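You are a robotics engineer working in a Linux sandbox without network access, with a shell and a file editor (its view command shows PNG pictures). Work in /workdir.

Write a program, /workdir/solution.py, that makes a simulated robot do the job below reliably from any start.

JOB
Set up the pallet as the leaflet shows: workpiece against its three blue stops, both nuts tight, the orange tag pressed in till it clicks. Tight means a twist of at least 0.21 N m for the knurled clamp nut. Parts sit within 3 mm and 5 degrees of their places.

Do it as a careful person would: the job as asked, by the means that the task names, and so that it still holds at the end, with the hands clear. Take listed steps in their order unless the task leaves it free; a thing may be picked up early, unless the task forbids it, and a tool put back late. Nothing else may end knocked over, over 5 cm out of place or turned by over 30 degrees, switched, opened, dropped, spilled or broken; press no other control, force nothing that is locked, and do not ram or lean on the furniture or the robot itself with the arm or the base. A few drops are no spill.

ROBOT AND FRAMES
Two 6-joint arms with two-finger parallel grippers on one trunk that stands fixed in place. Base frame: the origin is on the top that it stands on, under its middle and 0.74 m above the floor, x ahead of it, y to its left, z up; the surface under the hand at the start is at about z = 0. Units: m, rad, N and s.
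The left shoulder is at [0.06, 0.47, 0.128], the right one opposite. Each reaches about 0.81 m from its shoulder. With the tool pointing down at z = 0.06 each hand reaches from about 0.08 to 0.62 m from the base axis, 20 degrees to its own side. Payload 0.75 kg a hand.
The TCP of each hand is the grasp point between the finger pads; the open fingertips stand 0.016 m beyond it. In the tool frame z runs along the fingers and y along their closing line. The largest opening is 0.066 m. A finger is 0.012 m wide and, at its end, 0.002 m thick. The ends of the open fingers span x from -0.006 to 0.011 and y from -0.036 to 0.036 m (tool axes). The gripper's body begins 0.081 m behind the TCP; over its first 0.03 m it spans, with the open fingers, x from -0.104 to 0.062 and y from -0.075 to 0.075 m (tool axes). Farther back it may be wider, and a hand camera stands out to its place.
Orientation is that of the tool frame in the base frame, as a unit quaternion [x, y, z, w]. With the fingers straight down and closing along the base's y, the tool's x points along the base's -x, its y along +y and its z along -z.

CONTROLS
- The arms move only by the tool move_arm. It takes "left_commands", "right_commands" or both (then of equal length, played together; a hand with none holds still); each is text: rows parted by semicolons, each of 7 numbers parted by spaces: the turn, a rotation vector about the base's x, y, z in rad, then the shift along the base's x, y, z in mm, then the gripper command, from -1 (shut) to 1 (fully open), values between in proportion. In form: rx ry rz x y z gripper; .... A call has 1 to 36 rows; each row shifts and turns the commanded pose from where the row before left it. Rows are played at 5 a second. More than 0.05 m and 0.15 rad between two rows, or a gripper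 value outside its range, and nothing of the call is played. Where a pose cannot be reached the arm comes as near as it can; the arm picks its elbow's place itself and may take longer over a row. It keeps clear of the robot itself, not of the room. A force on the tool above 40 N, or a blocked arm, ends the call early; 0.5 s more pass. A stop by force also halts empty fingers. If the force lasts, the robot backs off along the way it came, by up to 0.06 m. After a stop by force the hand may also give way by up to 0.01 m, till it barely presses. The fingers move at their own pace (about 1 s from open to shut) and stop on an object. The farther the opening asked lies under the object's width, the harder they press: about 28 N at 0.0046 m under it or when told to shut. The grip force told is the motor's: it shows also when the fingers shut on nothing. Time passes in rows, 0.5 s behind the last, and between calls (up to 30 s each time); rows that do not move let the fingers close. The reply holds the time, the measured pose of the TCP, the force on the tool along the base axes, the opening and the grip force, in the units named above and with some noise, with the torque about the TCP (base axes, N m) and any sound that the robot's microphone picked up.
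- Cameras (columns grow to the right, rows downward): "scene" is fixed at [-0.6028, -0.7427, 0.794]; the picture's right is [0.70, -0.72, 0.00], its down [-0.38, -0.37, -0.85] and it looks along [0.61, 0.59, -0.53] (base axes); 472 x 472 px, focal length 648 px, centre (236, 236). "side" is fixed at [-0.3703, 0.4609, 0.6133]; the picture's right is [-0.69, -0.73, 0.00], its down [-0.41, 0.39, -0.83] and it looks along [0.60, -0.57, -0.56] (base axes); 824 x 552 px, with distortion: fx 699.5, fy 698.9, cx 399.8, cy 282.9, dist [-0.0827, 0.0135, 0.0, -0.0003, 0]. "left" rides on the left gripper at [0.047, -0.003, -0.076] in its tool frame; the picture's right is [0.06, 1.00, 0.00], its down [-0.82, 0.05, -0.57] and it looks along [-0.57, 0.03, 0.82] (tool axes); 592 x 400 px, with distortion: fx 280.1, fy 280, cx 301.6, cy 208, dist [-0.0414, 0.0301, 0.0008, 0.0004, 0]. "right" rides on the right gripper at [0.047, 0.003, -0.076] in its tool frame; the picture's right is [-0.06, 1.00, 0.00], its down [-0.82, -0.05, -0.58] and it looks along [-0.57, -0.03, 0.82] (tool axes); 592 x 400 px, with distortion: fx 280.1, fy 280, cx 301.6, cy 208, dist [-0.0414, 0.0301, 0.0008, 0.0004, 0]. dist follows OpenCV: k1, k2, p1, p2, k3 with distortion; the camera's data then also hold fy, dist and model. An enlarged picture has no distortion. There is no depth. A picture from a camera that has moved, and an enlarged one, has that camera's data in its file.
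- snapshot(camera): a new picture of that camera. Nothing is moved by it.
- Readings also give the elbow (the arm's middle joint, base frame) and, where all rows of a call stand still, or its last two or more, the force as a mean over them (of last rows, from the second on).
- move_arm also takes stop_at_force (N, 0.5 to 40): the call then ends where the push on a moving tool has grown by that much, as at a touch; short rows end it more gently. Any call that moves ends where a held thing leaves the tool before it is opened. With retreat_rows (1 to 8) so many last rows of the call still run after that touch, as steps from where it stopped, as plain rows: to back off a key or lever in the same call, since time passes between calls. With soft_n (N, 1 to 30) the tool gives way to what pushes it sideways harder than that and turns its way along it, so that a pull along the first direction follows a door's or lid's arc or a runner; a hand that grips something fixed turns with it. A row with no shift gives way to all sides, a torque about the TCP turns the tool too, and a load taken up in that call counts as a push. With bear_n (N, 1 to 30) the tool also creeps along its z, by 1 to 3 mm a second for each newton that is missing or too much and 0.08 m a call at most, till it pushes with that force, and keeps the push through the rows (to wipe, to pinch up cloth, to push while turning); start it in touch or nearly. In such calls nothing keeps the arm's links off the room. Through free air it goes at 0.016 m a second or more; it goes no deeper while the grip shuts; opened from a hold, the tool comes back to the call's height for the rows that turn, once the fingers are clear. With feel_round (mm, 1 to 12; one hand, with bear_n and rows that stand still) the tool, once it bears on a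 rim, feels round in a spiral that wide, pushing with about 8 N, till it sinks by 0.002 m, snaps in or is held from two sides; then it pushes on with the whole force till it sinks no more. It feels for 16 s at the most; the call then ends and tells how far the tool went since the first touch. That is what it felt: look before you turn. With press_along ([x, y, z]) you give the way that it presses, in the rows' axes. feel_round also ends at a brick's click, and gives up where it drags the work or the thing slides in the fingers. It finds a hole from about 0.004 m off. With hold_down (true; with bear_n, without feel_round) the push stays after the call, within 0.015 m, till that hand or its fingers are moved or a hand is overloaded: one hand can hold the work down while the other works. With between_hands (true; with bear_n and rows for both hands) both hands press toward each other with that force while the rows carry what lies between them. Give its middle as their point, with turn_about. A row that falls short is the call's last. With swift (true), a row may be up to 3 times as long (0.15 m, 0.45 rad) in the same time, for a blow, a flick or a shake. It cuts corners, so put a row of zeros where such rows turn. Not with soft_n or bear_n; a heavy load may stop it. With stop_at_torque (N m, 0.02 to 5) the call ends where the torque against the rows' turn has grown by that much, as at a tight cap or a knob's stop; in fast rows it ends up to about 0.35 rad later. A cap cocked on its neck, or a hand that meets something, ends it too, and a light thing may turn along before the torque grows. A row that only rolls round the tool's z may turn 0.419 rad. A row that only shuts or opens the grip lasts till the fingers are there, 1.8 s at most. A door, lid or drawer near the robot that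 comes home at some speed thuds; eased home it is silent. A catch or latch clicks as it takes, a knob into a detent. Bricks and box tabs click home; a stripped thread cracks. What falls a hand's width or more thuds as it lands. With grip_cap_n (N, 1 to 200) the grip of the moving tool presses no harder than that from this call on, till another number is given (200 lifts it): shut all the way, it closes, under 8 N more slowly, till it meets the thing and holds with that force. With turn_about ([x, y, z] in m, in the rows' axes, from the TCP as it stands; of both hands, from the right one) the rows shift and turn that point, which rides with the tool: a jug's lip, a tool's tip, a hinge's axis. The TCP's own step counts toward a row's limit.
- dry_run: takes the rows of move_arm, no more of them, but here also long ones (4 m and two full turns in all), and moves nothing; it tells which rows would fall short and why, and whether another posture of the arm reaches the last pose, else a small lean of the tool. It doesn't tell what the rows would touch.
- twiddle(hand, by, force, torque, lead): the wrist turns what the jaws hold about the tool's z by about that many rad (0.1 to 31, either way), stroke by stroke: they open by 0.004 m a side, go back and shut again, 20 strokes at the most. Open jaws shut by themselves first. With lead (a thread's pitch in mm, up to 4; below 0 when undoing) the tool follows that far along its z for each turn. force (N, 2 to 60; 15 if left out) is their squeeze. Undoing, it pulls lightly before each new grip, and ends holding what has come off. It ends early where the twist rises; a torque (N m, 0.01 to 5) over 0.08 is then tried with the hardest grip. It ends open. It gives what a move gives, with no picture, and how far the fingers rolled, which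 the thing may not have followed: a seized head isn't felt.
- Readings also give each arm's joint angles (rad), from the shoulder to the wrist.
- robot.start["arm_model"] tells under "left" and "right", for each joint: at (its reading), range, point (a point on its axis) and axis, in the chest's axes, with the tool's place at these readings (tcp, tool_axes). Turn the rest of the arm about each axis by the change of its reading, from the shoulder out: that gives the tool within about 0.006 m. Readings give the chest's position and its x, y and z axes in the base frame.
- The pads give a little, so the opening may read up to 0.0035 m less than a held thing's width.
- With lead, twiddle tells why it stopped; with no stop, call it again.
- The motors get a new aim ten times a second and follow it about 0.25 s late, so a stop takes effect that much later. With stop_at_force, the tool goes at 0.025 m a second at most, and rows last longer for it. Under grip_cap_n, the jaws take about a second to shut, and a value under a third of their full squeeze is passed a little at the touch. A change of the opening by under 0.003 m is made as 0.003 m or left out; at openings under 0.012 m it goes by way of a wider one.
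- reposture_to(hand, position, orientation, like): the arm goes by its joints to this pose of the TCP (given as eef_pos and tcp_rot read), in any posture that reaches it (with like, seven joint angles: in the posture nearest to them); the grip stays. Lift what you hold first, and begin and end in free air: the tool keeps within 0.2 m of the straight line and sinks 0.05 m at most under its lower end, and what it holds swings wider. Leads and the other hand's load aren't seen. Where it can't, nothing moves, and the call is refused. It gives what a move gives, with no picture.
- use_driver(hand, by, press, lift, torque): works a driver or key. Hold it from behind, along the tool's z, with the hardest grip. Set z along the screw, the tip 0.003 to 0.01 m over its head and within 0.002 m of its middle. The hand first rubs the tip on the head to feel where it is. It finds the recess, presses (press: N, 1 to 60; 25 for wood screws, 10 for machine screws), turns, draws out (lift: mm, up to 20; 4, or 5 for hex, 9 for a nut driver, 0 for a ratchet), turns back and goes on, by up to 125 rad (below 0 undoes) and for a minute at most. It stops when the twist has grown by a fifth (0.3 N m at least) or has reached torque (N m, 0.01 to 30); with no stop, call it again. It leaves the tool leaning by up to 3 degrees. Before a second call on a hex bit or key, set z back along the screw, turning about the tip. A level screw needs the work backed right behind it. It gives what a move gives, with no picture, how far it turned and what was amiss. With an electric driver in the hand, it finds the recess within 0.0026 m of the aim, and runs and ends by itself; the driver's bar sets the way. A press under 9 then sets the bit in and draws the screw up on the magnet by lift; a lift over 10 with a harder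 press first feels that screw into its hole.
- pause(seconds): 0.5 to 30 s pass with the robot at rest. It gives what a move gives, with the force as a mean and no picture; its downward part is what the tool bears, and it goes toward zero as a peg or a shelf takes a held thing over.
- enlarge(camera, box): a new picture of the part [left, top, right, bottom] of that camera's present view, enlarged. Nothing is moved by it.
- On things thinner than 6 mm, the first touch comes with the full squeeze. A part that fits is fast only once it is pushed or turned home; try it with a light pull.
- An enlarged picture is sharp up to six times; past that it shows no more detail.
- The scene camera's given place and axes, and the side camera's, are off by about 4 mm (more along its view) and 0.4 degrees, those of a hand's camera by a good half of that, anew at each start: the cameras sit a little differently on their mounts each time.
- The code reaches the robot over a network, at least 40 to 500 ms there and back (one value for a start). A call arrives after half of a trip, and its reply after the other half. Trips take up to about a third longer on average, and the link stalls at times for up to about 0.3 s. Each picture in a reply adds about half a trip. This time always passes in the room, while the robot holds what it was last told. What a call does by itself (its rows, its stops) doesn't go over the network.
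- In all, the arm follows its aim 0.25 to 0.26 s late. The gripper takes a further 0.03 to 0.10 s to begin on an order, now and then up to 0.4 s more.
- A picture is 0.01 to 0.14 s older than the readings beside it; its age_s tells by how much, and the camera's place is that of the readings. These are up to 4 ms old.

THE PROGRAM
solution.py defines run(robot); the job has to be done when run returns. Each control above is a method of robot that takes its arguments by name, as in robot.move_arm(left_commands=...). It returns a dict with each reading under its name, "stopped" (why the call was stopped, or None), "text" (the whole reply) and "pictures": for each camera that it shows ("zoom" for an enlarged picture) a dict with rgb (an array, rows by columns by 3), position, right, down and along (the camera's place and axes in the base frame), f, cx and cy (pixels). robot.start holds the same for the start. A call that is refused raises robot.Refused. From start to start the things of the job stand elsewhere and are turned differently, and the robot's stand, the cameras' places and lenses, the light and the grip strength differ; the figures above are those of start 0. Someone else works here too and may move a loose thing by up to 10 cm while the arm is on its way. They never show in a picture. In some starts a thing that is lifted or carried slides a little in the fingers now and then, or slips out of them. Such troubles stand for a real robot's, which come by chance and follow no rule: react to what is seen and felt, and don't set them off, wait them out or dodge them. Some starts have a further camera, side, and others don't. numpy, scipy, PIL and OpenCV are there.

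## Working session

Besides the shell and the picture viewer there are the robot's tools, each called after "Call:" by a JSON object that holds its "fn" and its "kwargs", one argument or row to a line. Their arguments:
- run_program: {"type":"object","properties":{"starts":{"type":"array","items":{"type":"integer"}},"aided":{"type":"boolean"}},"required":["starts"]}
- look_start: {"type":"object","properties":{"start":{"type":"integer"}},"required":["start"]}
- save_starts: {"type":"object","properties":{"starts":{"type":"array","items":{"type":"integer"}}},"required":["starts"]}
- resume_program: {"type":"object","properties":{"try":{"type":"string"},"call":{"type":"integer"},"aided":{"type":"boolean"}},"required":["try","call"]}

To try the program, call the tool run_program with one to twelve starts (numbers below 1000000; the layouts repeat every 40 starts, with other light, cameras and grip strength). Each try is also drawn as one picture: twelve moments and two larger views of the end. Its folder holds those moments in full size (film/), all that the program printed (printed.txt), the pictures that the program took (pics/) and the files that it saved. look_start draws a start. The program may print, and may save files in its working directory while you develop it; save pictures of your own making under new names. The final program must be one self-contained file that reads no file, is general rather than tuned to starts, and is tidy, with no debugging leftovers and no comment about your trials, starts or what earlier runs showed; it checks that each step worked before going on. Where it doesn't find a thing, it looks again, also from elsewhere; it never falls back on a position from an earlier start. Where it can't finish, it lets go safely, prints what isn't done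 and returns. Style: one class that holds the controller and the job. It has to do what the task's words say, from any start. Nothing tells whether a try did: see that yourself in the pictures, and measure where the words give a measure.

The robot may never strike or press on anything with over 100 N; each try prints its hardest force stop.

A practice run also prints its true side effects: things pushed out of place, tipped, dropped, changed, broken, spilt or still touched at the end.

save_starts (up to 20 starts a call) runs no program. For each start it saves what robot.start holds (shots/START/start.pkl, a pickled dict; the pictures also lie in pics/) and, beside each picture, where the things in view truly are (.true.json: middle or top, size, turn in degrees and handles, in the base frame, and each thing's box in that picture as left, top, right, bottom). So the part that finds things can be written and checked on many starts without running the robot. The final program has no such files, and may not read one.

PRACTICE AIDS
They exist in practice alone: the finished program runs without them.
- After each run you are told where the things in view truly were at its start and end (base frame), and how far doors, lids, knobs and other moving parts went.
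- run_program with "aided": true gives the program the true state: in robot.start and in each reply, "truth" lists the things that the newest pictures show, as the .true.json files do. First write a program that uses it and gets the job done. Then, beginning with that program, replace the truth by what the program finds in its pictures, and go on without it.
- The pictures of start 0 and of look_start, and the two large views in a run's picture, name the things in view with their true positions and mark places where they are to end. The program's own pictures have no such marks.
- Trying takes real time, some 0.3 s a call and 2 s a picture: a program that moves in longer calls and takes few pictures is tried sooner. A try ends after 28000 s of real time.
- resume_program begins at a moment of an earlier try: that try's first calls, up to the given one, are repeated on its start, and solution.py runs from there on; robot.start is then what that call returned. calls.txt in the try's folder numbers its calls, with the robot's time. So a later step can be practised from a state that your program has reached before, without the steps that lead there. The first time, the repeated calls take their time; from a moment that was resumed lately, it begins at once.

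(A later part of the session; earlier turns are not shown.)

```bash
cd /workdir; cat src/m1_geom.py src/m2_shapes.py src/m3_things.py
```

```text
"""Set up a grid pallet as its leaflet shows, with two arms and their hand cameras.

Lengths are in millimetres and angles in radians. Poses are 4 x 4 matrices; most helpers also
take stacks of them.
"""
from contextlib import suppress
from functools import lru_cache
from types import SimpleNamespace as Record

import cv2
import numpy as np
from scipy.optimize import least_squares
from scipy.spatial import ConvexHull
from scipy.spatial.transform import Rotation

DEG = np.pi / 180
X, Y, Z = np.eye(3)
norm = np.linalg.norm


class Mishap(Exception):
    """Something did not go as it was meant to; the step may be tried again."""


# ---------------------------------------------------------------- poses

def pose(rotation, position):
    shape = np.broadcast_shapes(np.shape(rotation)[:-2], np.shape(position)[:-1])
    result = np.tile(np.eye(4), shape + (1, 1))
    result[..., :3, :3], result[..., :3, 3] = rotation, position
    return result


def shift(vector):
    return pose(np.eye(3), vector)


def turn(vector):
    rotation = Rotation.from_rotvec(np.reshape(vector, (-1, 3))).as_matrix()
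    return pose(rotation.reshape(np.shape(vector) + (3,)), np.zeros(3))


def about(axis, angle):
    return turn(np.multiply.outer(angle, axis))


def along(axis, length):
    return shift(np.multiply.outer(length, axis))


def inverse(frame):
    back = np.swapaxes(frame[..., :3, :3], -1, -2)
    return pose(back, -(back @ frame[..., :3, 3:])[..., 0])


def carry(frame, points):
    """One point or rows of points, taken from the frame's axes into the outer ones."""
    if np.ndim(points) == 1:
        return frame[..., :3, :3] @ points + frame[..., :3, 3]
    return points @ np.swapaxes(frame[..., :3, :3], -1, -2) + frame[..., None, :3, 3]


def nudged(frame, step):
    """The frame, turned about its origin by step[:3] and shifted by step[3:], in outer axes."""
    return pose(turn(step[..., :3])[..., :3, :3] @ frame[..., :3, :3],
                frame[..., :3, 3] + step[..., 3:])


def step_between(start, end):
    """The step for which nudged(start, step) is end."""
    rotation = end[..., :3, :3] @ np.swapaxes(start[..., :3, :3], -1, -2)
    vector = Rotation.from_matrix(rotation.reshape(-1, 3, 3)).as_rotvec()
    return np.concatenate([vector.reshape(rotation.shape[:-1]),
                           end[..., :3, 3] - start[..., :3, 3]], axis=-1)


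def raised(frame, height):
    return along(Z, height) @ frame


def backed(tool, length):
    return tool @ along(Z, -np.asarray(length))


def unit(vector):
    return vector / (norm(vector, axis=-1, keepdims=True) + 1e-12)


def angle_between(a, b):
    return np.arctan2(norm(np.cross(a, b), axis=-1), np.sum(a * b, axis=-1))


def swung(frame, direction):
    """The frame, turned about its origin the shortest way till its z runs in the direction."""
    axis = frame[:3, 2]
    return nudged(frame, np.r_[unit(np.cross(axis, direction)) * angle_between(axis, direction),
                               0, 0, 0])


def levelled(frame, height):
    return raised(swung(frame, Z), height - frame[2, 3])


def straight(start, end, count):
    """Poses evenly spread from one to the other, both included."""
    return nudged(start, np.outer(np.linspace(0, 1, count), step_between(start, end)))


def tool_pose(position, yaw, lean=0.0):
    """Fingers down and the camera looking toward yaw; a lean above 0 lifts the camera."""
    return shift(position) @ about(Z, yaw) @ about(Y, np.pi + np.asarray(lean))


def grid(*ranges):
    """All combinations of the given values, one to a row."""
    return np.stack(np.meshgrid(*ranges, indexing="ij"), axis=-1).reshape(-1, len(ranges))


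# ---------------------------------------------------------------- the arms

ELBOW_OFFSET, UPPER_ARM, FOREARM, WRIST_TO_TCP = 59.55, 300.0, 300.0, 199.8
JOINT_STIFFNESS = np.array([43, 265, 227, 10, 37, 10]) * 1000.0
FAULT_SPREAD = np.repeat([0.015, 0.05, 0.003, 3.5, 0.002, 1.7], 3)


def linkage(mirror, faults=np.zeros(18)):
    """An arm whose six joints, base and camera mount are off by the faults."""
    return Record(mirror=mirror, offsets=faults[..., :6],
                  base=nudged(shift([60, -470 * mirror, 128]), faults[..., 6:12]),
                  mount=nudged(np.eye(4), faults[..., 12:18]))


def link_poses(links, joints):
    """Poses of the upper arm, the forearm, the wrist and the tool."""
    waist, shoulder, elbow, roll, pitch, spin = np.moveaxis(joints + links.offsets, -1, 0)
    upper = links.base @ about(Z, links.mirror * waist) @ about(Y, shoulder)
    fore = upper @ shift([ELBOW_OFFSET, 0, UPPER_ARM]) @ about(Y, elbow)
    wrist = fore @ along(Z, FOREARM) @ about(Z, links.mirror * roll) @ about(Y, pitch)
    return upper, fore, wrist, wrist @ about(Z, links.mirror * spin) @ along(Z, WRIST_TO_TCP)


def forward(links, joints):
    return link_poses(links, joints)[3]


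def joints_for(links, tool):
    """Joint angles for a tool pose, elbow up and wrist bent down; a far pose stretches the arm."""
    tool = inverse(links.base) @ tool
    wrist = tool[..., :3, 3] - tool[..., :3, 2] * WRIST_TO_TCP
    upper, bend = np.hypot(ELBOW_OFFSET, UPPER_ARM), np.arctan2(ELBOW_OFFSET, UPPER_ARM)
    reach = np.clip(norm(wrist, axis=-1), 50, upper + FOREARM - 0.1)
    waist = np.arctan2(wrist[..., 1], wrist[..., 0])
    shoulder = (np.arctan2(norm(wrist[..., :2], axis=-1), wrist[..., 2]) - bend
                - np.arccos((upper ** 2 + reach ** 2 - FOREARM ** 2) / (2 * upper * reach)))
    elbow = np.pi + bend - np.arccos((upper ** 2 + FOREARM ** 2 - reach ** 2)
                                     / (2 * upper * FOREARM))
    rest = about(Y, -shoulder - elbow) @ about(Z, -waist) @ tool
    return np.stack([links.mirror * waist, shoulder, elbow,
                     links.mirror * np.arctan2(rest[..., 1, 2], rest[..., 0, 2]),
                     np.arccos(np.clip(rest[..., 2, 2], -1, 1)),
                     links.mirror * np.arctan2(rest[..., 2, 1], -rest[..., 2, 0])],
                    axis=-1) - links.offsets


def aim_for(links, joints, way=0):
    """The pose to command so that the soft joints, turning that way, come to rest as wanted."""
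    upper, fore, hand = np.sin(np.cumsum(joints[[1, 2, 4]] + [0.2, -0.2, 0]))
    sag = np.array([0, 12 * upper + 11 * fore + hand, 9 * fore + 3 * hand, 0, 3 * hand, 0])
    friction = np.array([5, 4, 3.5, 1.4, 1.8, 5]) + 0.35 * abs(sag)
    return forward(links, joints + (way * friction - sag) / 1000)


def lead_for(links, joints, force):
    """How far the joints' aims must run ahead for the tool to push with just this force."""
    tools = forward(links, joints + 1e-3 * np.eye(7, 6))
    return (tools[:6, :3, 3] - tools[6, :3, 3]) / 1e-3 @ force / JOINT_STIFFNESS


def calibrate(arms):
    """Gives each arm the linkage that its sightings of the pallet show, and tells the move that
    takes the pallet from where it was assumed to where it truly is."""
    spread = np.r_[FAULT_SPREAD, FAULT_SPREAD, 0, 0, 0.1, 30, 30, 0]
    records = [list(map(np.array, zip(*arm.sightings))) for arm in arms]

    def misses(scaled):
        values, result = scaled * spread, [scaled]
        for arm, faults, record in zip(arms, values[:36].reshape(2, 18), records):
            arm.links = linkage(arm.links.mirror, faults)
            joints, cameras, weights = record
            errors = step_between(forward(arm.links, joints) @ arm.links.mount @ arm.lens,
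                                  nudged(np.eye(4), values[36:]) @ cameras)
            result.append(np.einsum("kij,kj->ki", weights, errors).ravel())
        return np.concatenate(result)

    best = least_squares(misses, np.zeros(42), loss="soft_l1", f_scale=2.5, ftol=1e-4).x
    misses(best)
    return nudged(np.eye(4), best[36:] * spread[36:])


# ---------------------------------------------------------------- shapes made of convex pieces

TABLE, CREAM, METAL, DIM, BLACK, BLUE, RED, GREEN, ORANGE, BROWN, OTHER, HIDDEN, CHROME = range(13)
EDGE_TRUST = {METAL: 0.4, CREAM: 0.5, OTHER: 0.1, CHROME: 0.7}
SIGHT_LINES = unit(grid(*[np.linspace(-1, 1, 5)] * 3))
SIGHT_LINES = np.unique(SIGHT_LINES[norm(SIGHT_LINES, axis=1) > 0.5].round(4), axis=0)


def circle(radius, centre=(0, 0), sides=32):
    angles = np.arange(sides) * 2 * np.pi / sides
    return np.c_[np.cos(angles), np.sin(angles)] * radius + centre


def rounded(length, width, radius, centre=(0, 0), sides=20):
    angles = (np.arange(sides) + 0.5) * 2 * np.pi / sides
    ring = np.c_[np.cos(angles), np.sin(angles)]
    return ring * radius + np.sign(ring) * [length / 2 - radius, width / 2 - radius] + centre


def at_height(outline, height):
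    return np.c_[outline, np.full(len(outline), height)]


def patch(spans, height=20):
    """Points spread over a rectangle."""
    return at_height(grid(*[np.linspace(*span, 8) for span in spans]), height)


def piece(colour, corners, rough=None):
    """A convex piece. Sight lines and clearances go by its rough corners."""
    rough = np.asarray(corners if rough is None else rough, float)
    centre = (rough.min(axis=0) + rough.max(axis=0)) / 2
    return Record(colour=colour, corners=np.asarray(corners, float), rough=rough, centre=centre,
                  radius=norm(rough - centre, axis=1).max(), trust=EDGE_TRUST.get(colour, 1.0),
                  planes=np.unique(ConvexHull(rough).equations.round(3) + 0.0, axis=0))


def turned(colour, profile, centre=(0, 0)):
    """A piece from the lathe; the profile lists (radius, height)."""
    fine, rough = (np.vstack([at_height(circle(r, centre, sides), z) for r, z in set(profile)])
                   for sides in (32, 12))
    return piece(colour, fine, rough)


def disc(colour, radius, bottom, top, lower=0.0, upper=0.0):
    """A cylinder whose lower and upper rims are chamfered by so much."""
    return turned(colour, [(radius - lower, bottom), (radius, bottom + lower),
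                           (radius, top - upper), (radius - upper, top)])


def slab(colour, outline, bottom, top, lower=0.0, upper=0.0):
    """A prism whose lower and upper rims are chamfered by about so much."""
    inward = (outline.mean(axis=0) - outline) / (np.ptp(outline, axis=0) / 2)
    layers = {(lower, bottom), (0.0, bottom + lower), (0.0, top - upper), (upper, top)}
    return piece(colour, np.vstack([at_height(outline + inward * by, z) for by, z in layers]),
                 np.vstack([at_height(outline, bottom), at_height(outline, top)]))


def box(colour, *spans):
    return piece(colour, grid(*spans))


def mark(colour, outline, height, facing=1, trust=1.0):
    """A patch or the mouth of a hole on a level face; the outline runs counterclockwise."""
    corners = at_height(outline, height)
    return Record(colour=colour, corners=corners, rough=corners, facing=facing, trust=trust)


def along_lines(starts, ends, spacing):
    """Evenly spread points on lines, and for each the number of its line."""
    counts = np.ceil(norm(ends - starts, axis=1) / spacing).astype(int)
    line = np.repeat(np.arange(len(starts)), counts)
    share = (np.arange(len(line)) - np.repeat(np.cumsum(counts) - counts, counts) + 0.5)
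    return starts[line] + (ends - starts)[line] * (share / counts[line])[:, None], line


def hull_edges(corners):
    """Both ends of each edge and the normals of the two faces that meet there."""
    hull = ConvexHull(corners)
    face, slot = np.nonzero(hull.neighbors > np.arange(len(hull.neighbors))[:, None])
    first, second = hull.equations[face, :3], hull.equations[hull.neighbors[face, slot], :3]
    real = np.sum(first * second, axis=1) < 0.9999
    starts, ends = (corners[hull.simplices[face, (slot + k) % 3]] for k in (1, 2))
    return starts[real], ends[real], first[real], second[real]


def edge_table(pieces, marks, spacing):
    """Points that may lie on an outline: they do where just one of their two faces is in view."""
    rows = []
    for item in pieces + marks:
        if any(item is face for face in marks):
            starts, ends = item.corners, np.roll(item.corners, -1, axis=0)
            first = np.tile(Z * item.facing, (len(starts), 1))
            second, outward = first * 0, np.cross(ends - starts, Z)
        else:
            starts, ends, first, second = hull_edges(item.corners)
            outward = first + second
        points, line = along_lines(starts, ends, spacing)
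        length = norm(ends - starts, axis=1) / np.bincount(line)
        rows.append([points, unit(ends - starts)[line], unit(outward)[line], first[line],
                     second[line], np.full(len(line), item.colour), item.trust * length[line]])
    names = "points", "tangents", "outward", "first", "second", "colours", "weights"
    return Record(**dict(zip(names, map(np.concatenate, zip(*rows)))))


def surface_points(corners, count):
    """Points spread over a hull, with their normals and the area that each stands for."""
    hull = ConvexHull(corners)
    a, b, c = np.moveaxis(corners[hull.simplices], 1, 0)
    areas = np.cumsum(norm(np.cross(b - a, c - a), axis=1) / 2)
    index = np.arange(count) + 0.5
    face = np.searchsorted(areas, index / count * areas[-1])
    u, v = np.sqrt(index * 0.7549 % 1)[:, None], (index * 0.5698 % 1)[:, None]
    points = (1 - u) * a[face] + u * ((1 - v) * b[face] + v * c[face])
    return points, hull.equations[face, :3], np.full(count, areas[-1] / count)


def spot_table(pieces, marks):
    """Coloured spots on a shape, and the area that each shows along each of the sight lines."""
    rows = []
    for item in pieces:
        if item.colour < OTHER:
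            count = int(np.clip(ConvexHull(item.corners).area ** 0.6 * 1.2, 20, 500))
            points, normals, areas = surface_points(item.corners, count)
            for face in marks:
                ring = face.corners[:, :2].astype(np.float32)
                covered = [cv2.pointPolygonTest(ring, (x, y), False) > 0 for x, y, _ in points]
                areas[covered & (abs(points[:, 2] - face.corners[0, 2]) < 0.5)] = 0
            rows.append([points, normals, areas, np.full(count, item.colour)])
    for face in marks:
        if face.colour != OTHER:
            middle = face.corners.mean(axis=0)
            points = middle + 0.6 * (face.corners[::len(face.corners) // 4][:4] - middle)
            area = cv2.contourArea(face.corners[:, :2].astype(np.float32))
            rows.append([points, np.tile(Z * face.facing, (4, 1)), np.full(4, area),
                         np.full(4, face.colour)])
    points, normals, areas, colours = map(np.concatenate, zip(*rows))
    shown = np.array([areas * np.maximum(normals @ line, 0)
                      * ~shadowed(pieces, line * 1000, points) for line in SIGHT_LINES])
    used = shown.max(axis=0) > 0
    return Record(points=points[used], colours=colours[used], shown=shown[:, used])


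def shadowed(pieces, eye, points):
    """Which points have one of the pieces between them and the eye."""
    rays = points - eye
    lengths = norm(rays, axis=1)
    rays = rays / lengths[:, None]
    result = np.zeros(len(points), bool)
    for item in pieces:
        toward = item.centre - eye
        passing = toward @ toward - (rays @ toward) ** 2 < item.radius ** 2
        near = np.nonzero(passing & ~result)[0]
        if len(near):
            slope = rays[near] @ item.planes[:, :3].T + 1e-9
            cross = (-0.2 - item.planes[:, 3] - item.planes[:, :3] @ eye) / slope
            enter = np.where(slope < 0, cross, 0).max(axis=1)
            leave = np.where(slope > 0, cross, np.inf).min(axis=1)
            result[near] = enter < np.minimum(leave, lengths[near] - 1)
    return result


def shape(name, pieces, marks=(), spacing=1.0, **traits):
    """A rigid shape with what is needed to see it and to keep clear of it."""
    marks = list(marks)
    rims = [along_lines(*hull_edges(item.rough)[:2], 7.0)[0] for item in pieces]
    points = np.vstack([item.rough for item in pieces] + rims)
    points = points[np.unique((points / 2.5).round(), axis=0, return_index=True)[1]]
    centre = (points.min(axis=0) + points.max(axis=0)) / 2
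    model = Record(name=name, pieces=pieces, marks=marks, points=points, centre=centre,
                   radius=norm(points - centre, axis=1).max(), **traits)
    if spacing:
        model.edges, model.spots = edge_table(pieces, marks, spacing), spot_table(pieces, marks)
    return model


# ---------------------------------------------------------------- the things of the job

PALLET_TOP, PITCH, STUD_TOP = 24.0, 30.0, 70.0
FINGERTIP, LENS_PLACE = np.array([2.0, 0.0, 16.0]), np.array([47.0, 2.9, -75.7])
PALLET_ROWS = ("o.ooo.o", "..S.S..", "..o.o..", ".o.o.o.", "o.o.o.o")  # hole, plug or stud


def site(column, row):
    return np.array([(column - 4) * PITCH, (row - 3) * PITCH])


def pallet_shape():
    pieces, marks = [slab(METAL, rounded(220, 160, 8), -PALLET_TOP, 0)], []
    for row, signs in enumerate(PALLET_ROWS, 1):
        for column, sign in enumerate(signs, 1):
            centre = site(column, row)
            if sign == "S":
                pieces += [turned(BLACK, [(5, 0), (5, STUD_TOP - 1), (4, STUD_TOP)], centre),
                           turned(OTHER, [(8.5, 0), (8.5, 8)], centre)]
            elif sign == "o":
                marks.append(mark(DIM, circle(5.6, centre), 0, trust=0.2))
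            else:
                marks.append(mark(BROWN, circle(5.35, centre), 0, trust=2.0))
    plugs = np.array([face.corners.mean(axis=0) for face in marks if face.colour == BROWN])
    return shape("pallet", pieces, marks, 2.0, colour=METAL, plugs=plugs, height=PALLET_TOP)


def tray_shapes():
    holes = np.delete(grid((-69, -23, 23, 69), (-46, 0, 46)), 9, axis=0)
    rack = shape("pin tray", [slab(CREAM, rounded(180, 134, 6), -21, 0)],
                 [mark(OTHER, circle(5.4, centre), 0) for centre in holes], 2.0,
                 colour=CREAM, height=21.0, holes=holes)
    tray = shape("clamp tray", [slab(CREAM, rounded(230, 150, 6), -13, 0)], (), 2.0,
                 colour=CREAM, height=13.0)
    return rack, tray


def grasp_table(model, holds):
    """Tool poses in a part's frame. A hold gives a point, the part's width there and how far
    the fingertips reach past the point. Grasps of one kind differ only by a spin of the part."""
    spins = about(Z, np.arange(0, 360, 180 if model.flat else 15) * DEG)
    own, rows = Record(model=model, pose=np.eye(4)), []
    for point, width, depth in holds:
        leaning = about(Y, np.arange(0, 360, 10) * DEG) @ shift(depth * Z - FINGERTIP)
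        for tool in leaning[clearance(hand_shape(width + 2), shift(point) @ leaning, [own]) > 0.3]:
            end_on = abs(unit(carry(tool, LENS_PLACE))[2]) ** 16 * (not model.flat)
            rows += [(shift(point) @ spin @ tool, width, 6 / depth + 2 * end_on,
                      len(rows) + k * model.flat)
                     for k, spin in enumerate(spins)]
    return Record(**dict(zip(("poses", "widths", "costs", "kinds"), map(np.array, zip(*rows)))))


def part_shape(name, colour, pieces, holds, marks=(), flat=False):
    """A loose part. Its origin is the middle of its seat, and its z points up once it is fitted.
    It is sought in each way that it may rest, about the heart of its main piece."""
    heart = pieces[0].centre
    angles = grid(np.arange(0, 360, 30), [0] if flat else [55, 90])
    angles = np.vstack([angles] + [[(0, 0), (0, 180)]] * (not flat)) * DEG
    rests = about(Z, angles[:, 0]) @ about(Y, angles[:, 1]) @ shift(-heart)
    reverse = shift(heart) @ about(Z if flat else Y, np.pi) @ shift(-heart)
    model = shape(name, pieces, marks, colour=colour, heart=heart, rests=rests, reverse=reverse,
                  flat=flat)
    model.grasps = grasp_table(model, holds)
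    return model


def part_shapes():
    def shank(colour=METAL):
        return disc(colour, 5, -12, 0, 0.8)

    sphere = [(8 * np.cos(a), 24 + 8 * np.sin(a)) for a in np.linspace(-80, 80, 9) * DEG]
    nose = np.array([(-40, -11), (28, -11), (38, -6), (38, 6), (28, 11), (-40, 11)])
    block = rounded(100, 58, 3)
    by_shank = (-7.5 * Z, 10, 4)
    return {model.name: model for model in (
        part_shape("workpiece", METAL,
                   [slab(METAL, block, 23, 24, 0, 1), slab(OTHER, block, 0, 23, 1)],
                   [((x, 0, 14), 58, 8) for x in (0, -8, 8)],
                   [mark(OTHER, rounded(40, 29, 5, (-22, 7)), 24),
                    mark(OTHER, circle(12, (26, 7)), 24)], flat=True),
        part_shape("strap", BROWN, [slab(BROWN, nose, 0, 12, 0.8, 0.8)],
                   [((x, 0, 7), 22, 4.5) for x in (0, -8, 8, -16, 16, -24, 22)],
                   [mark(OTHER, circle(6.3), 12), mark(OTHER, circle(5.3, (-30, 0)), 12)], flat=True),
        part_shape("stop pin", BLUE, [disc(BLUE, 8, 0, 32, 0.4, 2), shank()],
                   [(height * Z, 16, depth) for height, depth in ((22, 9), (24, 5), (8, 5))]
                   + [by_shank]),
        part_shape("rest pad", RED,
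                   [disc(RED, 10, 0, 11, 0.4, 0.8), disc(METAL, 9, 11, 14, 0, 0.6), shank()],
                   [(7 * Z, 20, 4.5), by_shank]),
        part_shape("datum ball", GREEN, [disc(GREEN, 8, 0, 12, 0.4, 0.6), disc(OTHER, 3.5, 12, 17),
                                         turned(CHROME, sphere), shank()],
                   [(7.5 * Z, 16, 5), by_shank]),
        part_shape("tag", ORANGE, [disc(ORANGE, 10, 0, 14, 0.4, 1.5), shank(ORANGE)],
                   [(8 * Z, 20, 4.5), by_shank]),
        part_shape("heel post", BLACK,
                   [disc(BLACK, 9, 0, 38, 0.4, 0.6), disc(METAL, 4, 38, 47, 0, 1.5), shank()],
                   [(height * Z, 18, depth) for height, depth in ((28, 9), (29, 5), (9, 5))]),
        part_shape("nut", BLACK, [disc(BLACK, 14.9, 6, 18, 0.8, 1), disc(BLACK, 10, 0, 6)],
                   [(12 * Z, 30, 6)], [mark(OTHER, circle(6), 18, trust=0.3)]),
        part_shape("washer", METAL, [disc(METAL, 13, 4.5, 5, 0, 0.5), disc(OTHER, 13, 0, 4.5, 0.5)],
                   [(3 * Z, 26, 1.5), (2.5 * Z, 26, 6)], [mark(OTHER, circle(5.8), 5, trust=0.3)]))}


# The leaflet's steps in their order. Each has a part and its place in the pallet's frame, and how
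# far above that place the part meets its hole or stud, is let go, and then comes to rest.
STEPS = [Record(name=name, place=shift([*site(*hole), height]) @ about(Z, spin * DEG), rim=rim,
                drop=drop, proud=proud)
         for name, holes, height, spin, rim, drop, proud in (
             ("rest pad", [(4, 4), (3, 3), (5, 3)], 0, 0, 12, 0, 0),
             ("stop pin", [(3, 5), (5, 5), (2, 4)], 0, 0, 12, 0, 0),
             ("datum ball", [(7, 5), (1, 1)], 0, 0, 12, 0, 0),
             ("heel post", [(5, 1), (3, 1)], 0, 0, 12, 0, 0),
             ("workpiece", [(4 - 2 / PITCH, 3 + 23 / PITCH)], 14, 0, 0, 0, 0),
             ("strap", [(5, 2), (3, 2)], 38, 90, 32, 0, 0),
             ("washer", [(5, 2), (3, 2)], 50, 0, 20, 6, 0),
             ("nut", [(5, 2), (3, 2)], 55, 0, 15, 9, 9),
             ("tag", [(7, 1)], 0, 0, 12, 3, 2)) for hole in holes]


def sits_right(step, frame):
    """Whether a part with this pose in the pallet's frame is as it should be once let go."""
    x, y, z = (frame - step.place)[:3, 3]
    tilt = angle_between(frame[:3, 2], Z)
    spin = angle_between(frame[:3, 0], step.place[:3, 0]) * (step.name in ("workpiece", "strap"))
    if step.name == "workpiece" and max(x + 7 * spin, 30 * spin - y) > 0.7:
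        return False
    return np.hypot(x, y) < 2.5 and z < step.proud + 2.2 and max(tilt, spin) < 3.5 * DEG
```

```bash
cd /workdir; cat src/m4_sight.py src/m5_room.py
```

```text
# ---------------------------------------------------------------- seeing

TABLE_TINT = np.array([76.0, 100.0, 90.0])
HUES = {TABLE: (178, 230, 0.11), GREEN: (195, 250, 0.46), BLUE: (100, 165, 0.25),
        RED: (338, 380, 0.22), CREAM: (260, 320, 0.065), ORANGE: (302, 338, 0.36),
        BROWN: (255, 302, 0.27)}  # from and to in degrees, and the least saturation


def evidence_table():
    """How much a pixel of each colour (columns) speaks for a surface of each colour (rows)."""
    table = np.full((13, 13), -0.5)
    table[:, [TABLE, CREAM]] = -1
    np.fill_diagonal(table, 1)
    table[:, HIDDEN] = table[[OTHER, CHROME]] = 0
    table[[BLACK, METAL, DIM, DIM], [DIM, DIM, BLACK, METAL]] = 0.5, 0.4, 1, -0.3
    table[[METAL, ORANGE, GREEN], [CREAM, RED, BLACK]] = -0.7, 0, -0.2
    return table


EVIDENCE = evidence_table()


def table_colour(rgb):
    """The colour that the bench has in this picture, or None if little of it shows."""
    red, green, blue = np.moveaxis(cv2.blur(rgb, (5, 5))[::3, ::3].astype(float), -1, 0)
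    bench = (green > 1.1 * red) & (green < 1.6 * red) & (green > 45) & (green > 0.92 * blue)
    return np.median(np.c_[red[bench], green[bench], blue[bench]], axis=0) \
        if bench.mean() > 0.02 else None


def colour_labels(rgb):
    level = np.log(np.maximum(rgb, 0) + 12)
    warm, cool, light = level[..., 0] - level[..., 1], level[..., 2] - level[..., 1], level.max(2)
    hue, saturation = (np.degrees(np.arctan2(cool, warm)) - 30) % 360 + 30, np.hypot(warm, cool)
    labels = np.where(light < 4.45, DIM, METAL).astype(np.uint8)
    for colour, (start, end, least) in HUES.items():
        labels[(hue >= start) & (hue < end) & (saturation > least)] = colour
    labels[(light < 4.05) & (saturation < 0.2) & ((labels != TABLE) | (light < 3.8))] = BLACK
    return labels


def camera_of(picture):
    axes = Rotation.from_matrix(np.array([picture[k] for k in ("right", "down", "along")]).T)
    return pose(axes.as_matrix(), np.array(picture["position"]) * 1000)


def view_of(picture, tints, enlarged=False):
    """The picture without distortion and colour cast, with its camera and colour labels. The
    tints that the bench has had in this camera are kept up to date, and tell the cast."""
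    bench = None if enlarged else table_colour(picture["rgb"])
    tints += [] if bench is None else [bench / bench[1] / TABLE_TINT * TABLE_TINT[1]]
    cast = np.median(tints, axis=0) if tints else 1.0
    rgb, centre = picture["rgb"].astype(np.float32), np.array([picture["cx"], picture["cy"]]) - 0.5
    if any(picture.get("dist", ())):
        lens, plain = (np.array([[picture["f"], 0, centre[0]], [0, fy, centre[1]], [0, 0, 1]])
                       for fy in (picture["fy"], picture["f"]))
        maps = cv2.initUndistortRectifyMap(lens, np.array(picture["dist"], float), None, plain,
                                           rgb.shape[1::-1], cv2.CV_32FC1)
        rgb = cv2.remap(rgb, *maps, cv2.INTER_CUBIC, borderMode=cv2.BORDER_REPLICATE)
    rgb = cv2.GaussianBlur(rgb / np.float32(cast), (0, 0), 0.7)
    bench = table_colour(rgb)
    rgb *= 1.0 if bench is None else np.clip(TABLE_TINT[1] / bench[1], 0.8, 1.4)
    return Record(pose=camera_of(picture), rgb=rgb, labels=colour_labels(rgb), focal=picture["f"],
                  centre=centre)


def project(view, points):
    """Pixels and depths of points."""
    local = (points - view.pose[:3, 3]) @ view.pose[:3, :3]
    depth = np.maximum(local[..., 2], 1.0)
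    return local[..., :2] / depth[..., None] * view.focal + view.centre, depth


def framed(view, pixels, border=0):
    height, width = view.labels.shape
    return ((pixels[..., 0] >= border) & (pixels[..., 0] < width - 1 - border)
            & (pixels[..., 1] >= border) & (pixels[..., 1] < height - 1 - border))


def labels_at(view, labels, points):
    pixels, _ = project(view, points)
    inside = framed(view, pixels)
    index = (pixels * inside[..., None] + 0.5).astype(int)
    return np.where(inside, labels[index[..., 1], index[..., 0]], HIDDEN)


def covered(view, frame, pieces, margin):
    """The pixels that the pieces cover, and those within a margin, given as an angle."""
    mask = np.zeros(view.labels.shape, np.uint8)
    for item in pieces:
        pixels, depth = project(view, carry(frame, item.rough))
        if depth.max() > 1:
            hull = cv2.convexHull(np.clip(pixels, -2e4, 2e4).round().astype(np.int32))
            cv2.fillConvexPoly(mask, hull, 1)
            cv2.polylines(mask, [hull], True, 1, round(2 * margin * view.focal))
    return mask > 0


def hidden(eye, points, things):
    result, rays = np.zeros(len(points), bool), unit(points - eye)
    for thing in things:
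        toward = carry(thing.pose, thing.model.centre) - eye
        if np.any(toward @ toward - (rays @ toward) ** 2 < thing.model.radius ** 2):
            back = inverse(thing.pose)
            result |= shadowed(thing.model.pieces, carry(back, eye), carry(back, points))
    return result


def match(model, frames, views, labels):
    """For each pose, how many square mm of colour agree with the pictures, less those that
    don't, and how many are in sight at all."""
    points, spots = carry(frames, model.spots.points), model.spots
    score, seen = np.zeros((2, len(frames)))
    for view, picture in zip(views, labels):
        toward = np.einsum("kij,ki->kj", frames[:, :3, :3], view.pose[:3, 3] - frames[:, :3, 3])
        areas = spots.shown[np.argmax(toward @ SIGHT_LINES.T, axis=1)]
        areas = areas * np.where(spots.colours == model.colour, 1.0, 0.4)
        found = labels_at(view, picture, points)
        score += np.sum(areas * EVIDENCE[spots.colours, found], axis=1)
        seen += np.sum(areas * (found != HIDDEN), axis=1)
    return score, seen


def agreement(thing, views, labels):
    """From -1 to 1, how well the thing's colours agree with the pictures."""
    (score,), (seen,) = match(thing.model, thing.pose[None], views, labels)
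    return score / (seen + 40)


def seek(model, guesses, spread, views, labels, rounds=7, crowd=160):
    """The pose near one of the guesses whose colours match best, by ever finer random tries."""
    dice = np.random.default_rng(0)
    best = np.reshape(guesses, (-1, 4, 4))
    for level in range(rounds):
        parents = best[np.arange(max(crowd, 12 * len(best))) % len(best)]
        tries = np.concatenate([best, nudged(parents, dice.normal(size=(len(parents), 6))
                                             * spread * 0.68 ** level)])
        score = match(model, tries, views, labels)[0]
        best = tries[np.argsort(-score)[:12]]
    return best[0]


def outline(view, thing, others):
    """The points of the thing's outline that the camera can see."""
    edges, eye = thing.model.edges, view.pose[:3, 3]
    toward = carry(inverse(thing.pose), eye) - edges.points
    index = np.nonzero((np.sum(edges.first * toward, axis=1) > 0)
                       != (np.sum(edges.second * toward, axis=1) > 0))[0]
    points = carry(thing.pose, edges.points[index])
    keep = framed(view, project(view, points)[0], 4)
    keep &= labels_at(view, view.labels, points) != HIDDEN
    keep[keep] = ~hidden(eye, points[keep], others)
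    index, points, axes = index[keep], points[keep], thing.pose[:3, :3]
    tangents, rays = edges.tangents[index] @ axes.T, unit(points - eye)
    across = np.cross(tangents, rays)
    across *= np.sign(np.sum(across * (edges.outward[index] @ axes.T), axis=1))[:, None]
    pixels, depth = project(view, points)
    flat = across @ view.pose[:3, :2]
    return Record(points=points, pixels=pixels, normals=unit(flat), colours=edges.colours[index],
                  slopes=across * (view.focal / depth / (norm(flat, axis=1) + 1e-9))[:, None],
                  weights=edges.weights[index] * norm(across, axis=1) * view.focal / depth)


def edge_offsets(view, line, reach):
    """How far out along its normal each outline point finds an edge, and how sure that is."""
    steps = np.arange(-2 * reach - 5, 2 * reach + 6) / 2
    where = (line.pixels[:, None] + line.normals[:, None] * steps[:, None]).astype(np.float32)
    profile = cv2.remap(view.rgb, where, None, cv2.INTER_LINEAR, borderMode=cv2.BORDER_REPLICATE)
    labels = cv2.remap(view.labels, where, None, cv2.INTER_NEAREST, borderValue=HIDDEN)
    alike = np.maximum(EVIDENCE[line.colours[:, None], labels], 0)
    contrast = norm(profile[:, 3:] - profile[:, :-3], axis=2)
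    contrast = (contrast[:, 2:-2][:, 1:] + contrast[:, 2:-2][:, :-1]) / 2
    before, peak, after = contrast[:, :-2], contrast[:, 1:-1], contrast[:, 2:]
    merit = (np.sqrt(peak) * (peak >= np.maximum(before, after)) * (0.4 + alike[:, 1:-9])
             * (1.6 - alike[:, 9:-1]) * np.exp(-(steps[5:-5] / reach) ** 2))
    best = np.arange(len(merit)), merit.argmax(axis=1)
    before, peak, after = before[best], peak[best], after[best]
    fine = np.clip((after - before) / (4 * peak - 2 * before - 2 * after + 1e-6), -0.5, 0.5)
    return steps[5:-5][best[1]] + fine / 2, np.clip((peak - 5) / 20, 0, 1) * (merit[best] > 0)


def stiffness(spread, frame=np.eye(4)):
    """The information matrix for a pose known to the given spreads about and along its axes."""
    axes = np.kron(np.eye(2), frame[:3, :3])
    return axes @ np.diag(1 / np.asarray(spread, float) ** 2) @ axes.T


def fit(views, things, loose, others=(), reaches=(6, 4, 2, 2)):
    """Moves the loose cameras and things, each given with the pose expected and how firmly,
    till the outlines of the things lie on edges. Each thing is told its support: the share of
    its outline that found an edge. Returns the information matrix of the result."""
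    slots = {id(item): slice(6 * k, 6 * k + 6) for k, (item, _, _) in enumerate(loose)}
    screens = list(things) + list(others)
    for reach in reaches:
        rows, offsets, weights, owners = [], [], [], []
        for view in views:
            for number, thing in enumerate(things):
                line = outline(view, thing, screens)
                if len(line.points):
                    offset, sure = edge_offsets(view, line, reach)
                    row = np.zeros((len(offset), 6 * len(loose)))
                    for item, sign in ((thing, 1), (view, -1)):
                        if id(item) in slots:
                            lever = line.points - item.pose[:3, 3]
                            row[:, slots[id(item)]] = sign * np.c_[np.cross(lever, line.slopes),
                                                                   line.slopes]
                    rows.append(row)
                    offsets.append(offset)
                    weights.append(np.c_[line.weights, sure])
                    owners.append(np.full(len(offset), number))
        firm, pull = np.zeros((6 * len(loose),) * 2), np.zeros(6 * len(loose))
        for item, expected, matrix in loose:
            firm[slots[id(item)], slots[id(item)]] = matrix
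            pull[slots[id(item)]] = matrix @ step_between(item.pose, expected)
        for thing in things:
            thing.support = thing.shown = 0.0
        if not rows:
            return firm
        rows, offsets, weights, owners = map(np.concatenate, (rows, offsets, weights, owners))
        step = np.zeros(len(pull))
        for scale in (reach / 2, reach / 3, reach / 4):
            trust = weights.prod(axis=1) / (1 + ((offsets - rows @ step) / scale) ** 2) ** 2
            information = firm + (rows.T * trust) @ rows
            step = np.linalg.solve(information, pull + rows.T @ (trust * offsets))
        for item, _, _ in loose:
            item.pose = nudged(item.pose, step[slots[id(item)]])
    good = weights[:, 0] * (weights[:, 1] > 0.2) * (abs(offsets - rows @ step) < reach / 2)
    for number, thing in enumerate(things):
        thing.shown = weights[owners == number, 0].sum()
        thing.support = good[owners == number].sum() / (thing.shown + 1e-6)
    return information


def pallet_in(view, model):
    """The pallet, found anywhere in the view by the pattern of its brass plugs, or None."""
    _, _, boxes, pixels = cv2.connectedComponentsWithStats(np.uint8(view.labels == BROWN))
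    rays = np.c_[(pixels - view.centre) / view.focal, np.ones(len(pixels))] @ view.pose[:3, :3].T
    depth = (PALLET_TOP - view.pose[2, 3]) / np.minimum(rays[:, 2], -0.01)
    size = boxes[:, 2:4].max(axis=1) * depth / view.focal
    keep = (size > 5) & (size < 16) & (boxes[:, 4] > 0.5 * boxes[:, 2] * boxes[:, 3])
    pixels, spots = pixels[keep], (view.pose[:3, 3] + rays * depth[:, None])[keep] @ [1, 1j, 0]
    plugs = model.plugs @ [1, 1j, 0]
    if len(spots) < 6:
        return None
    i, j, a, b = grid(*[np.arange(n) for n in (len(spots), len(spots), len(plugs), len(plugs))]).T
    span = abs(plugs[b] - plugs[a])
    scale = (spots[j] - spots[i]) / (plugs[b] - plugs[a] + 1e-6)
    fair = np.nonzero((i < j) & (abs(abs(scale) - 1) < 0.15) & (span > 55) & (span < 130))[0][:6000]
    laid = spots[i[fair], None] + scale[fair, None] * (plugs - plugs[a[fair], None])
    misses = abs(laid[:, None] - spots[:, None])
    lens = np.array([[view.focal, 0, view.centre[0]], [0, view.focal, view.centre[1]], [0, 0, 1]])
    for miss in misses[np.argsort(np.minimum(misses.min(axis=2), 10).sum(axis=1))[:40:8]]:
        near = miss.min(axis=1) < 7
        chosen = model.plugs[miss.argmin(axis=1)[near]]
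        if len(np.unique(chosen, axis=0)) >= 6:
            solved, rotation, position = cv2.solvePnP(chosen, pixels[near], lens, None,
                                                      flags=cv2.SOLVEPNP_IPPE)
            if not solved or not np.isfinite(rotation).all():
                continue
            found = Record(model=model, pose=view.pose @ shift(position[:, 0]) @ turn(rotation[:, 0]))
            if found.pose[2, 2] > np.cos(15 * DEG) and abs(found.pose[2, 3] - PALLET_TOP) < 40:
                fit([view], [found], [(found, found.pose, stiffness([0.05] * 3 + [20] * 3))])
                if found.support > 0.72 and found.shown > 600:
                    return found
    return None


# ---------------------------------------------------------------- keeping clear

FULL_GAP = 66
SIDE_WALL, BACK_WALL = 530.0, 540.0
LINK_RADII = np.array([35, 30, 68] + [40] * 7)
JOINT_LIMITS = np.array([[0.0, -1.0, 0.68, -2.4, 0.35, -2.9], [2.9, 1.15, 2.75, 2.4, 2.1, 2.9]])


@lru_cache(maxsize=None)
def hand_shape(gap, travel=0):
    """The gripper in its tool frame; the first four pieces are the fingers, which take up the
    room that they need to open by the travel."""
    fingers = []
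    for side in (-1, 1):
        blade = [(x, side * (gap / 2 + y), FINGERTIP[2] - s) for s in (0, 60)
                 for x in (-1.6 - 0.43 * s, 8.7 + 0.17 * s)
                 for y in (0.093 * s, 1.7 + 0.44 * s + travel / 2)]
        fingers += [piece(OTHER, blade), box(
            OTHER, (-32, 27), side * (gap / 2 + np.array([5, 28 + travel / 2])), (-75, -42))]
    return shape("hand", fingers + [
        box(OTHER, (-35, 35), (-76, 76), (-102, -75)), box(OTHER, (35, 62), (-16, 16), (-100, -70)),
        box(OTHER, (-108, -35), (-22, 22), (-140, -86)),
        box(OTHER, (-38, 38), (-38, 38), (-200, -102))], spacing=0)


def gripping_hand(width):
    """The room that the hand needs to take or let go of a part of this width."""
    return hand_shape(round(width) - 2, min(9, FULL_GAP + 2 - round(width)))


def robot_body():
    """The trunk with its leaning mast, and the feet of both arms."""
    mast = np.vstack([at_height(circle(26, centre, 8), z)
                      for centre, z in (((0, 0), 80), ((-170, 0), 600))])
    feet = [[turned(OTHER, [(115, 0), (115, 15), (70, 80), (50, 160)], (60, y)),
             box(OTHER, (-160, 0), (y - 65, y + 65), (0, 70))] for y in (-470, 470)]
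    return [Record(pose=np.eye(4), model=shape("robot", pieces, spacing=0)) for pieces in (
        [turned(OTHER, [(52, 0), (52, 45), (40, 95)]), piece(OTHER, mast)], *feet)]


def leaflet_shape(width=440):
    """The easel, from the middle of its foot, and strips of the bare bench round it."""
    easel = piece(METAL, [(x, y, z) for x, z in ((0, 0), (145, 285), (190, 0))
                          for y in (-width / 2, width / 2)])
    strips = [rounded(24, 60, 1, (-14, y)) for y in range(-210, 211, 30)] + [
        rounded(60, 24, 1, (x, side * (width / 2 + 14))) for side in (-1, 1) for x in (0, 15, 30)]
    return shape("leaflet", [easel], [mark(TABLE, strip, 0) for strip in strips], 10.0, colour=METAL)


def distance_to(pieces, points):
    """A lower bound on how far the points are from the pieces; below zero inside."""
    return np.min([(points @ item.planes[:, :3].T + item.planes[:, 3]).max(axis=-1)
                   for item in pieces], axis=0)


def clearance(model, frames, things, enough=20.0):
    """For each pose of the shape, its least distance from the things, up to what is enough."""
    frames = np.reshape(frames, (-1, 4, 4))
    least, backs = np.full(len(frames), enough), inverse(frames)
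    for thing in things:
        index = np.nonzero((least > 0) & (distance_to(model.pieces, carry(backs, carry(
            thing.pose, thing.model.centre))) < thing.model.radius + least))[0]
        if not len(index):
            continue
        inward = backs[index] @ thing.pose
        outward = inverse(inward)
        for solid, other, there, back in ((model, thing.model, outward, inward),
                                          (thing.model, model, inward, outward)):
            for item in solid.pieces:
                centres = carry(there, item.centre)
                near = distance_to(other.pieces, centres) < item.radius + least[index]
                near &= least[index] > 0
                if near.any():
                    middle = centres[near].mean(axis=0)
                    reach = item.radius + enough + norm(centres[near] - middle, axis=1).max()
                    close = other.points[norm(other.points - middle, axis=1) < reach]
                    if len(close):
                        gaps = distance_to([item], carry(back[near], close)).min(axis=1)
                        least[index[near]] = np.minimum(least[index[near]], gaps)
    return least


def room_between(tools, width, grasp, grasp_width):
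    """How near two hands come when one goes to each of the tool poses to take a part over from
    the other, which then lets go and backs off."""
    room = np.full(len(tools), 10.0)
    for opened, back, grasp_opened, grasp_back in ((7, 0, 0, 0), (0, 0, 7, 0), (7, 12, 0, 0),
                                                   (0, 0, 7, 12), (7, 30, 0, 0), (0, 0, 7, 30)):
        giver = Record(model=hand_shape(round(grasp_width + grasp_opened)),
                       pose=backed(grasp, grasp_back))
        room[room > 0] = np.minimum(room[room > 0], clearance(
            hand_shape(round(width + opened)), backed(tools[room > 0], back), [giver], 10.0))
    return room


def lowest(model, frames):
    corners = np.vstack([item.rough for item in model.pieces])
    return carry(frames, corners)[..., 2].min(axis=-1)


def link_points(links, joints):
    """Points along the middle of the upper arm and the forearm."""
    upper, fore, _, _ = link_poses(links, joints)
    return np.concatenate([carry(upper, np.array([(0, 0, 150), (20, 0, 300), (60, 0, 300)])),
                           carry(fore, np.outer(np.arange(60, 301, 40), Z))], axis=-2)


def leeway(links, joints, tall):
    """How far the arm is from its limits, the walls and the tall things, roughly in radians."""
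    points = link_points(links, joints)
    gaps = [SIDE_WALL - LINK_RADII - points[..., 1], BACK_WALL - LINK_RADII - points[..., 0],
            points[..., 2] - 110]
    gaps += [distance_to(thing.model.pieces, carry(inverse(thing.pose), points)) - 50
             for thing in tall]
    return np.minimum(np.minimum(joints - JOINT_LIMITS[0], JOINT_LIMITS[1] - joints).min(axis=-1),
                      np.min(gaps, axis=(0, -1)) / 150)
```

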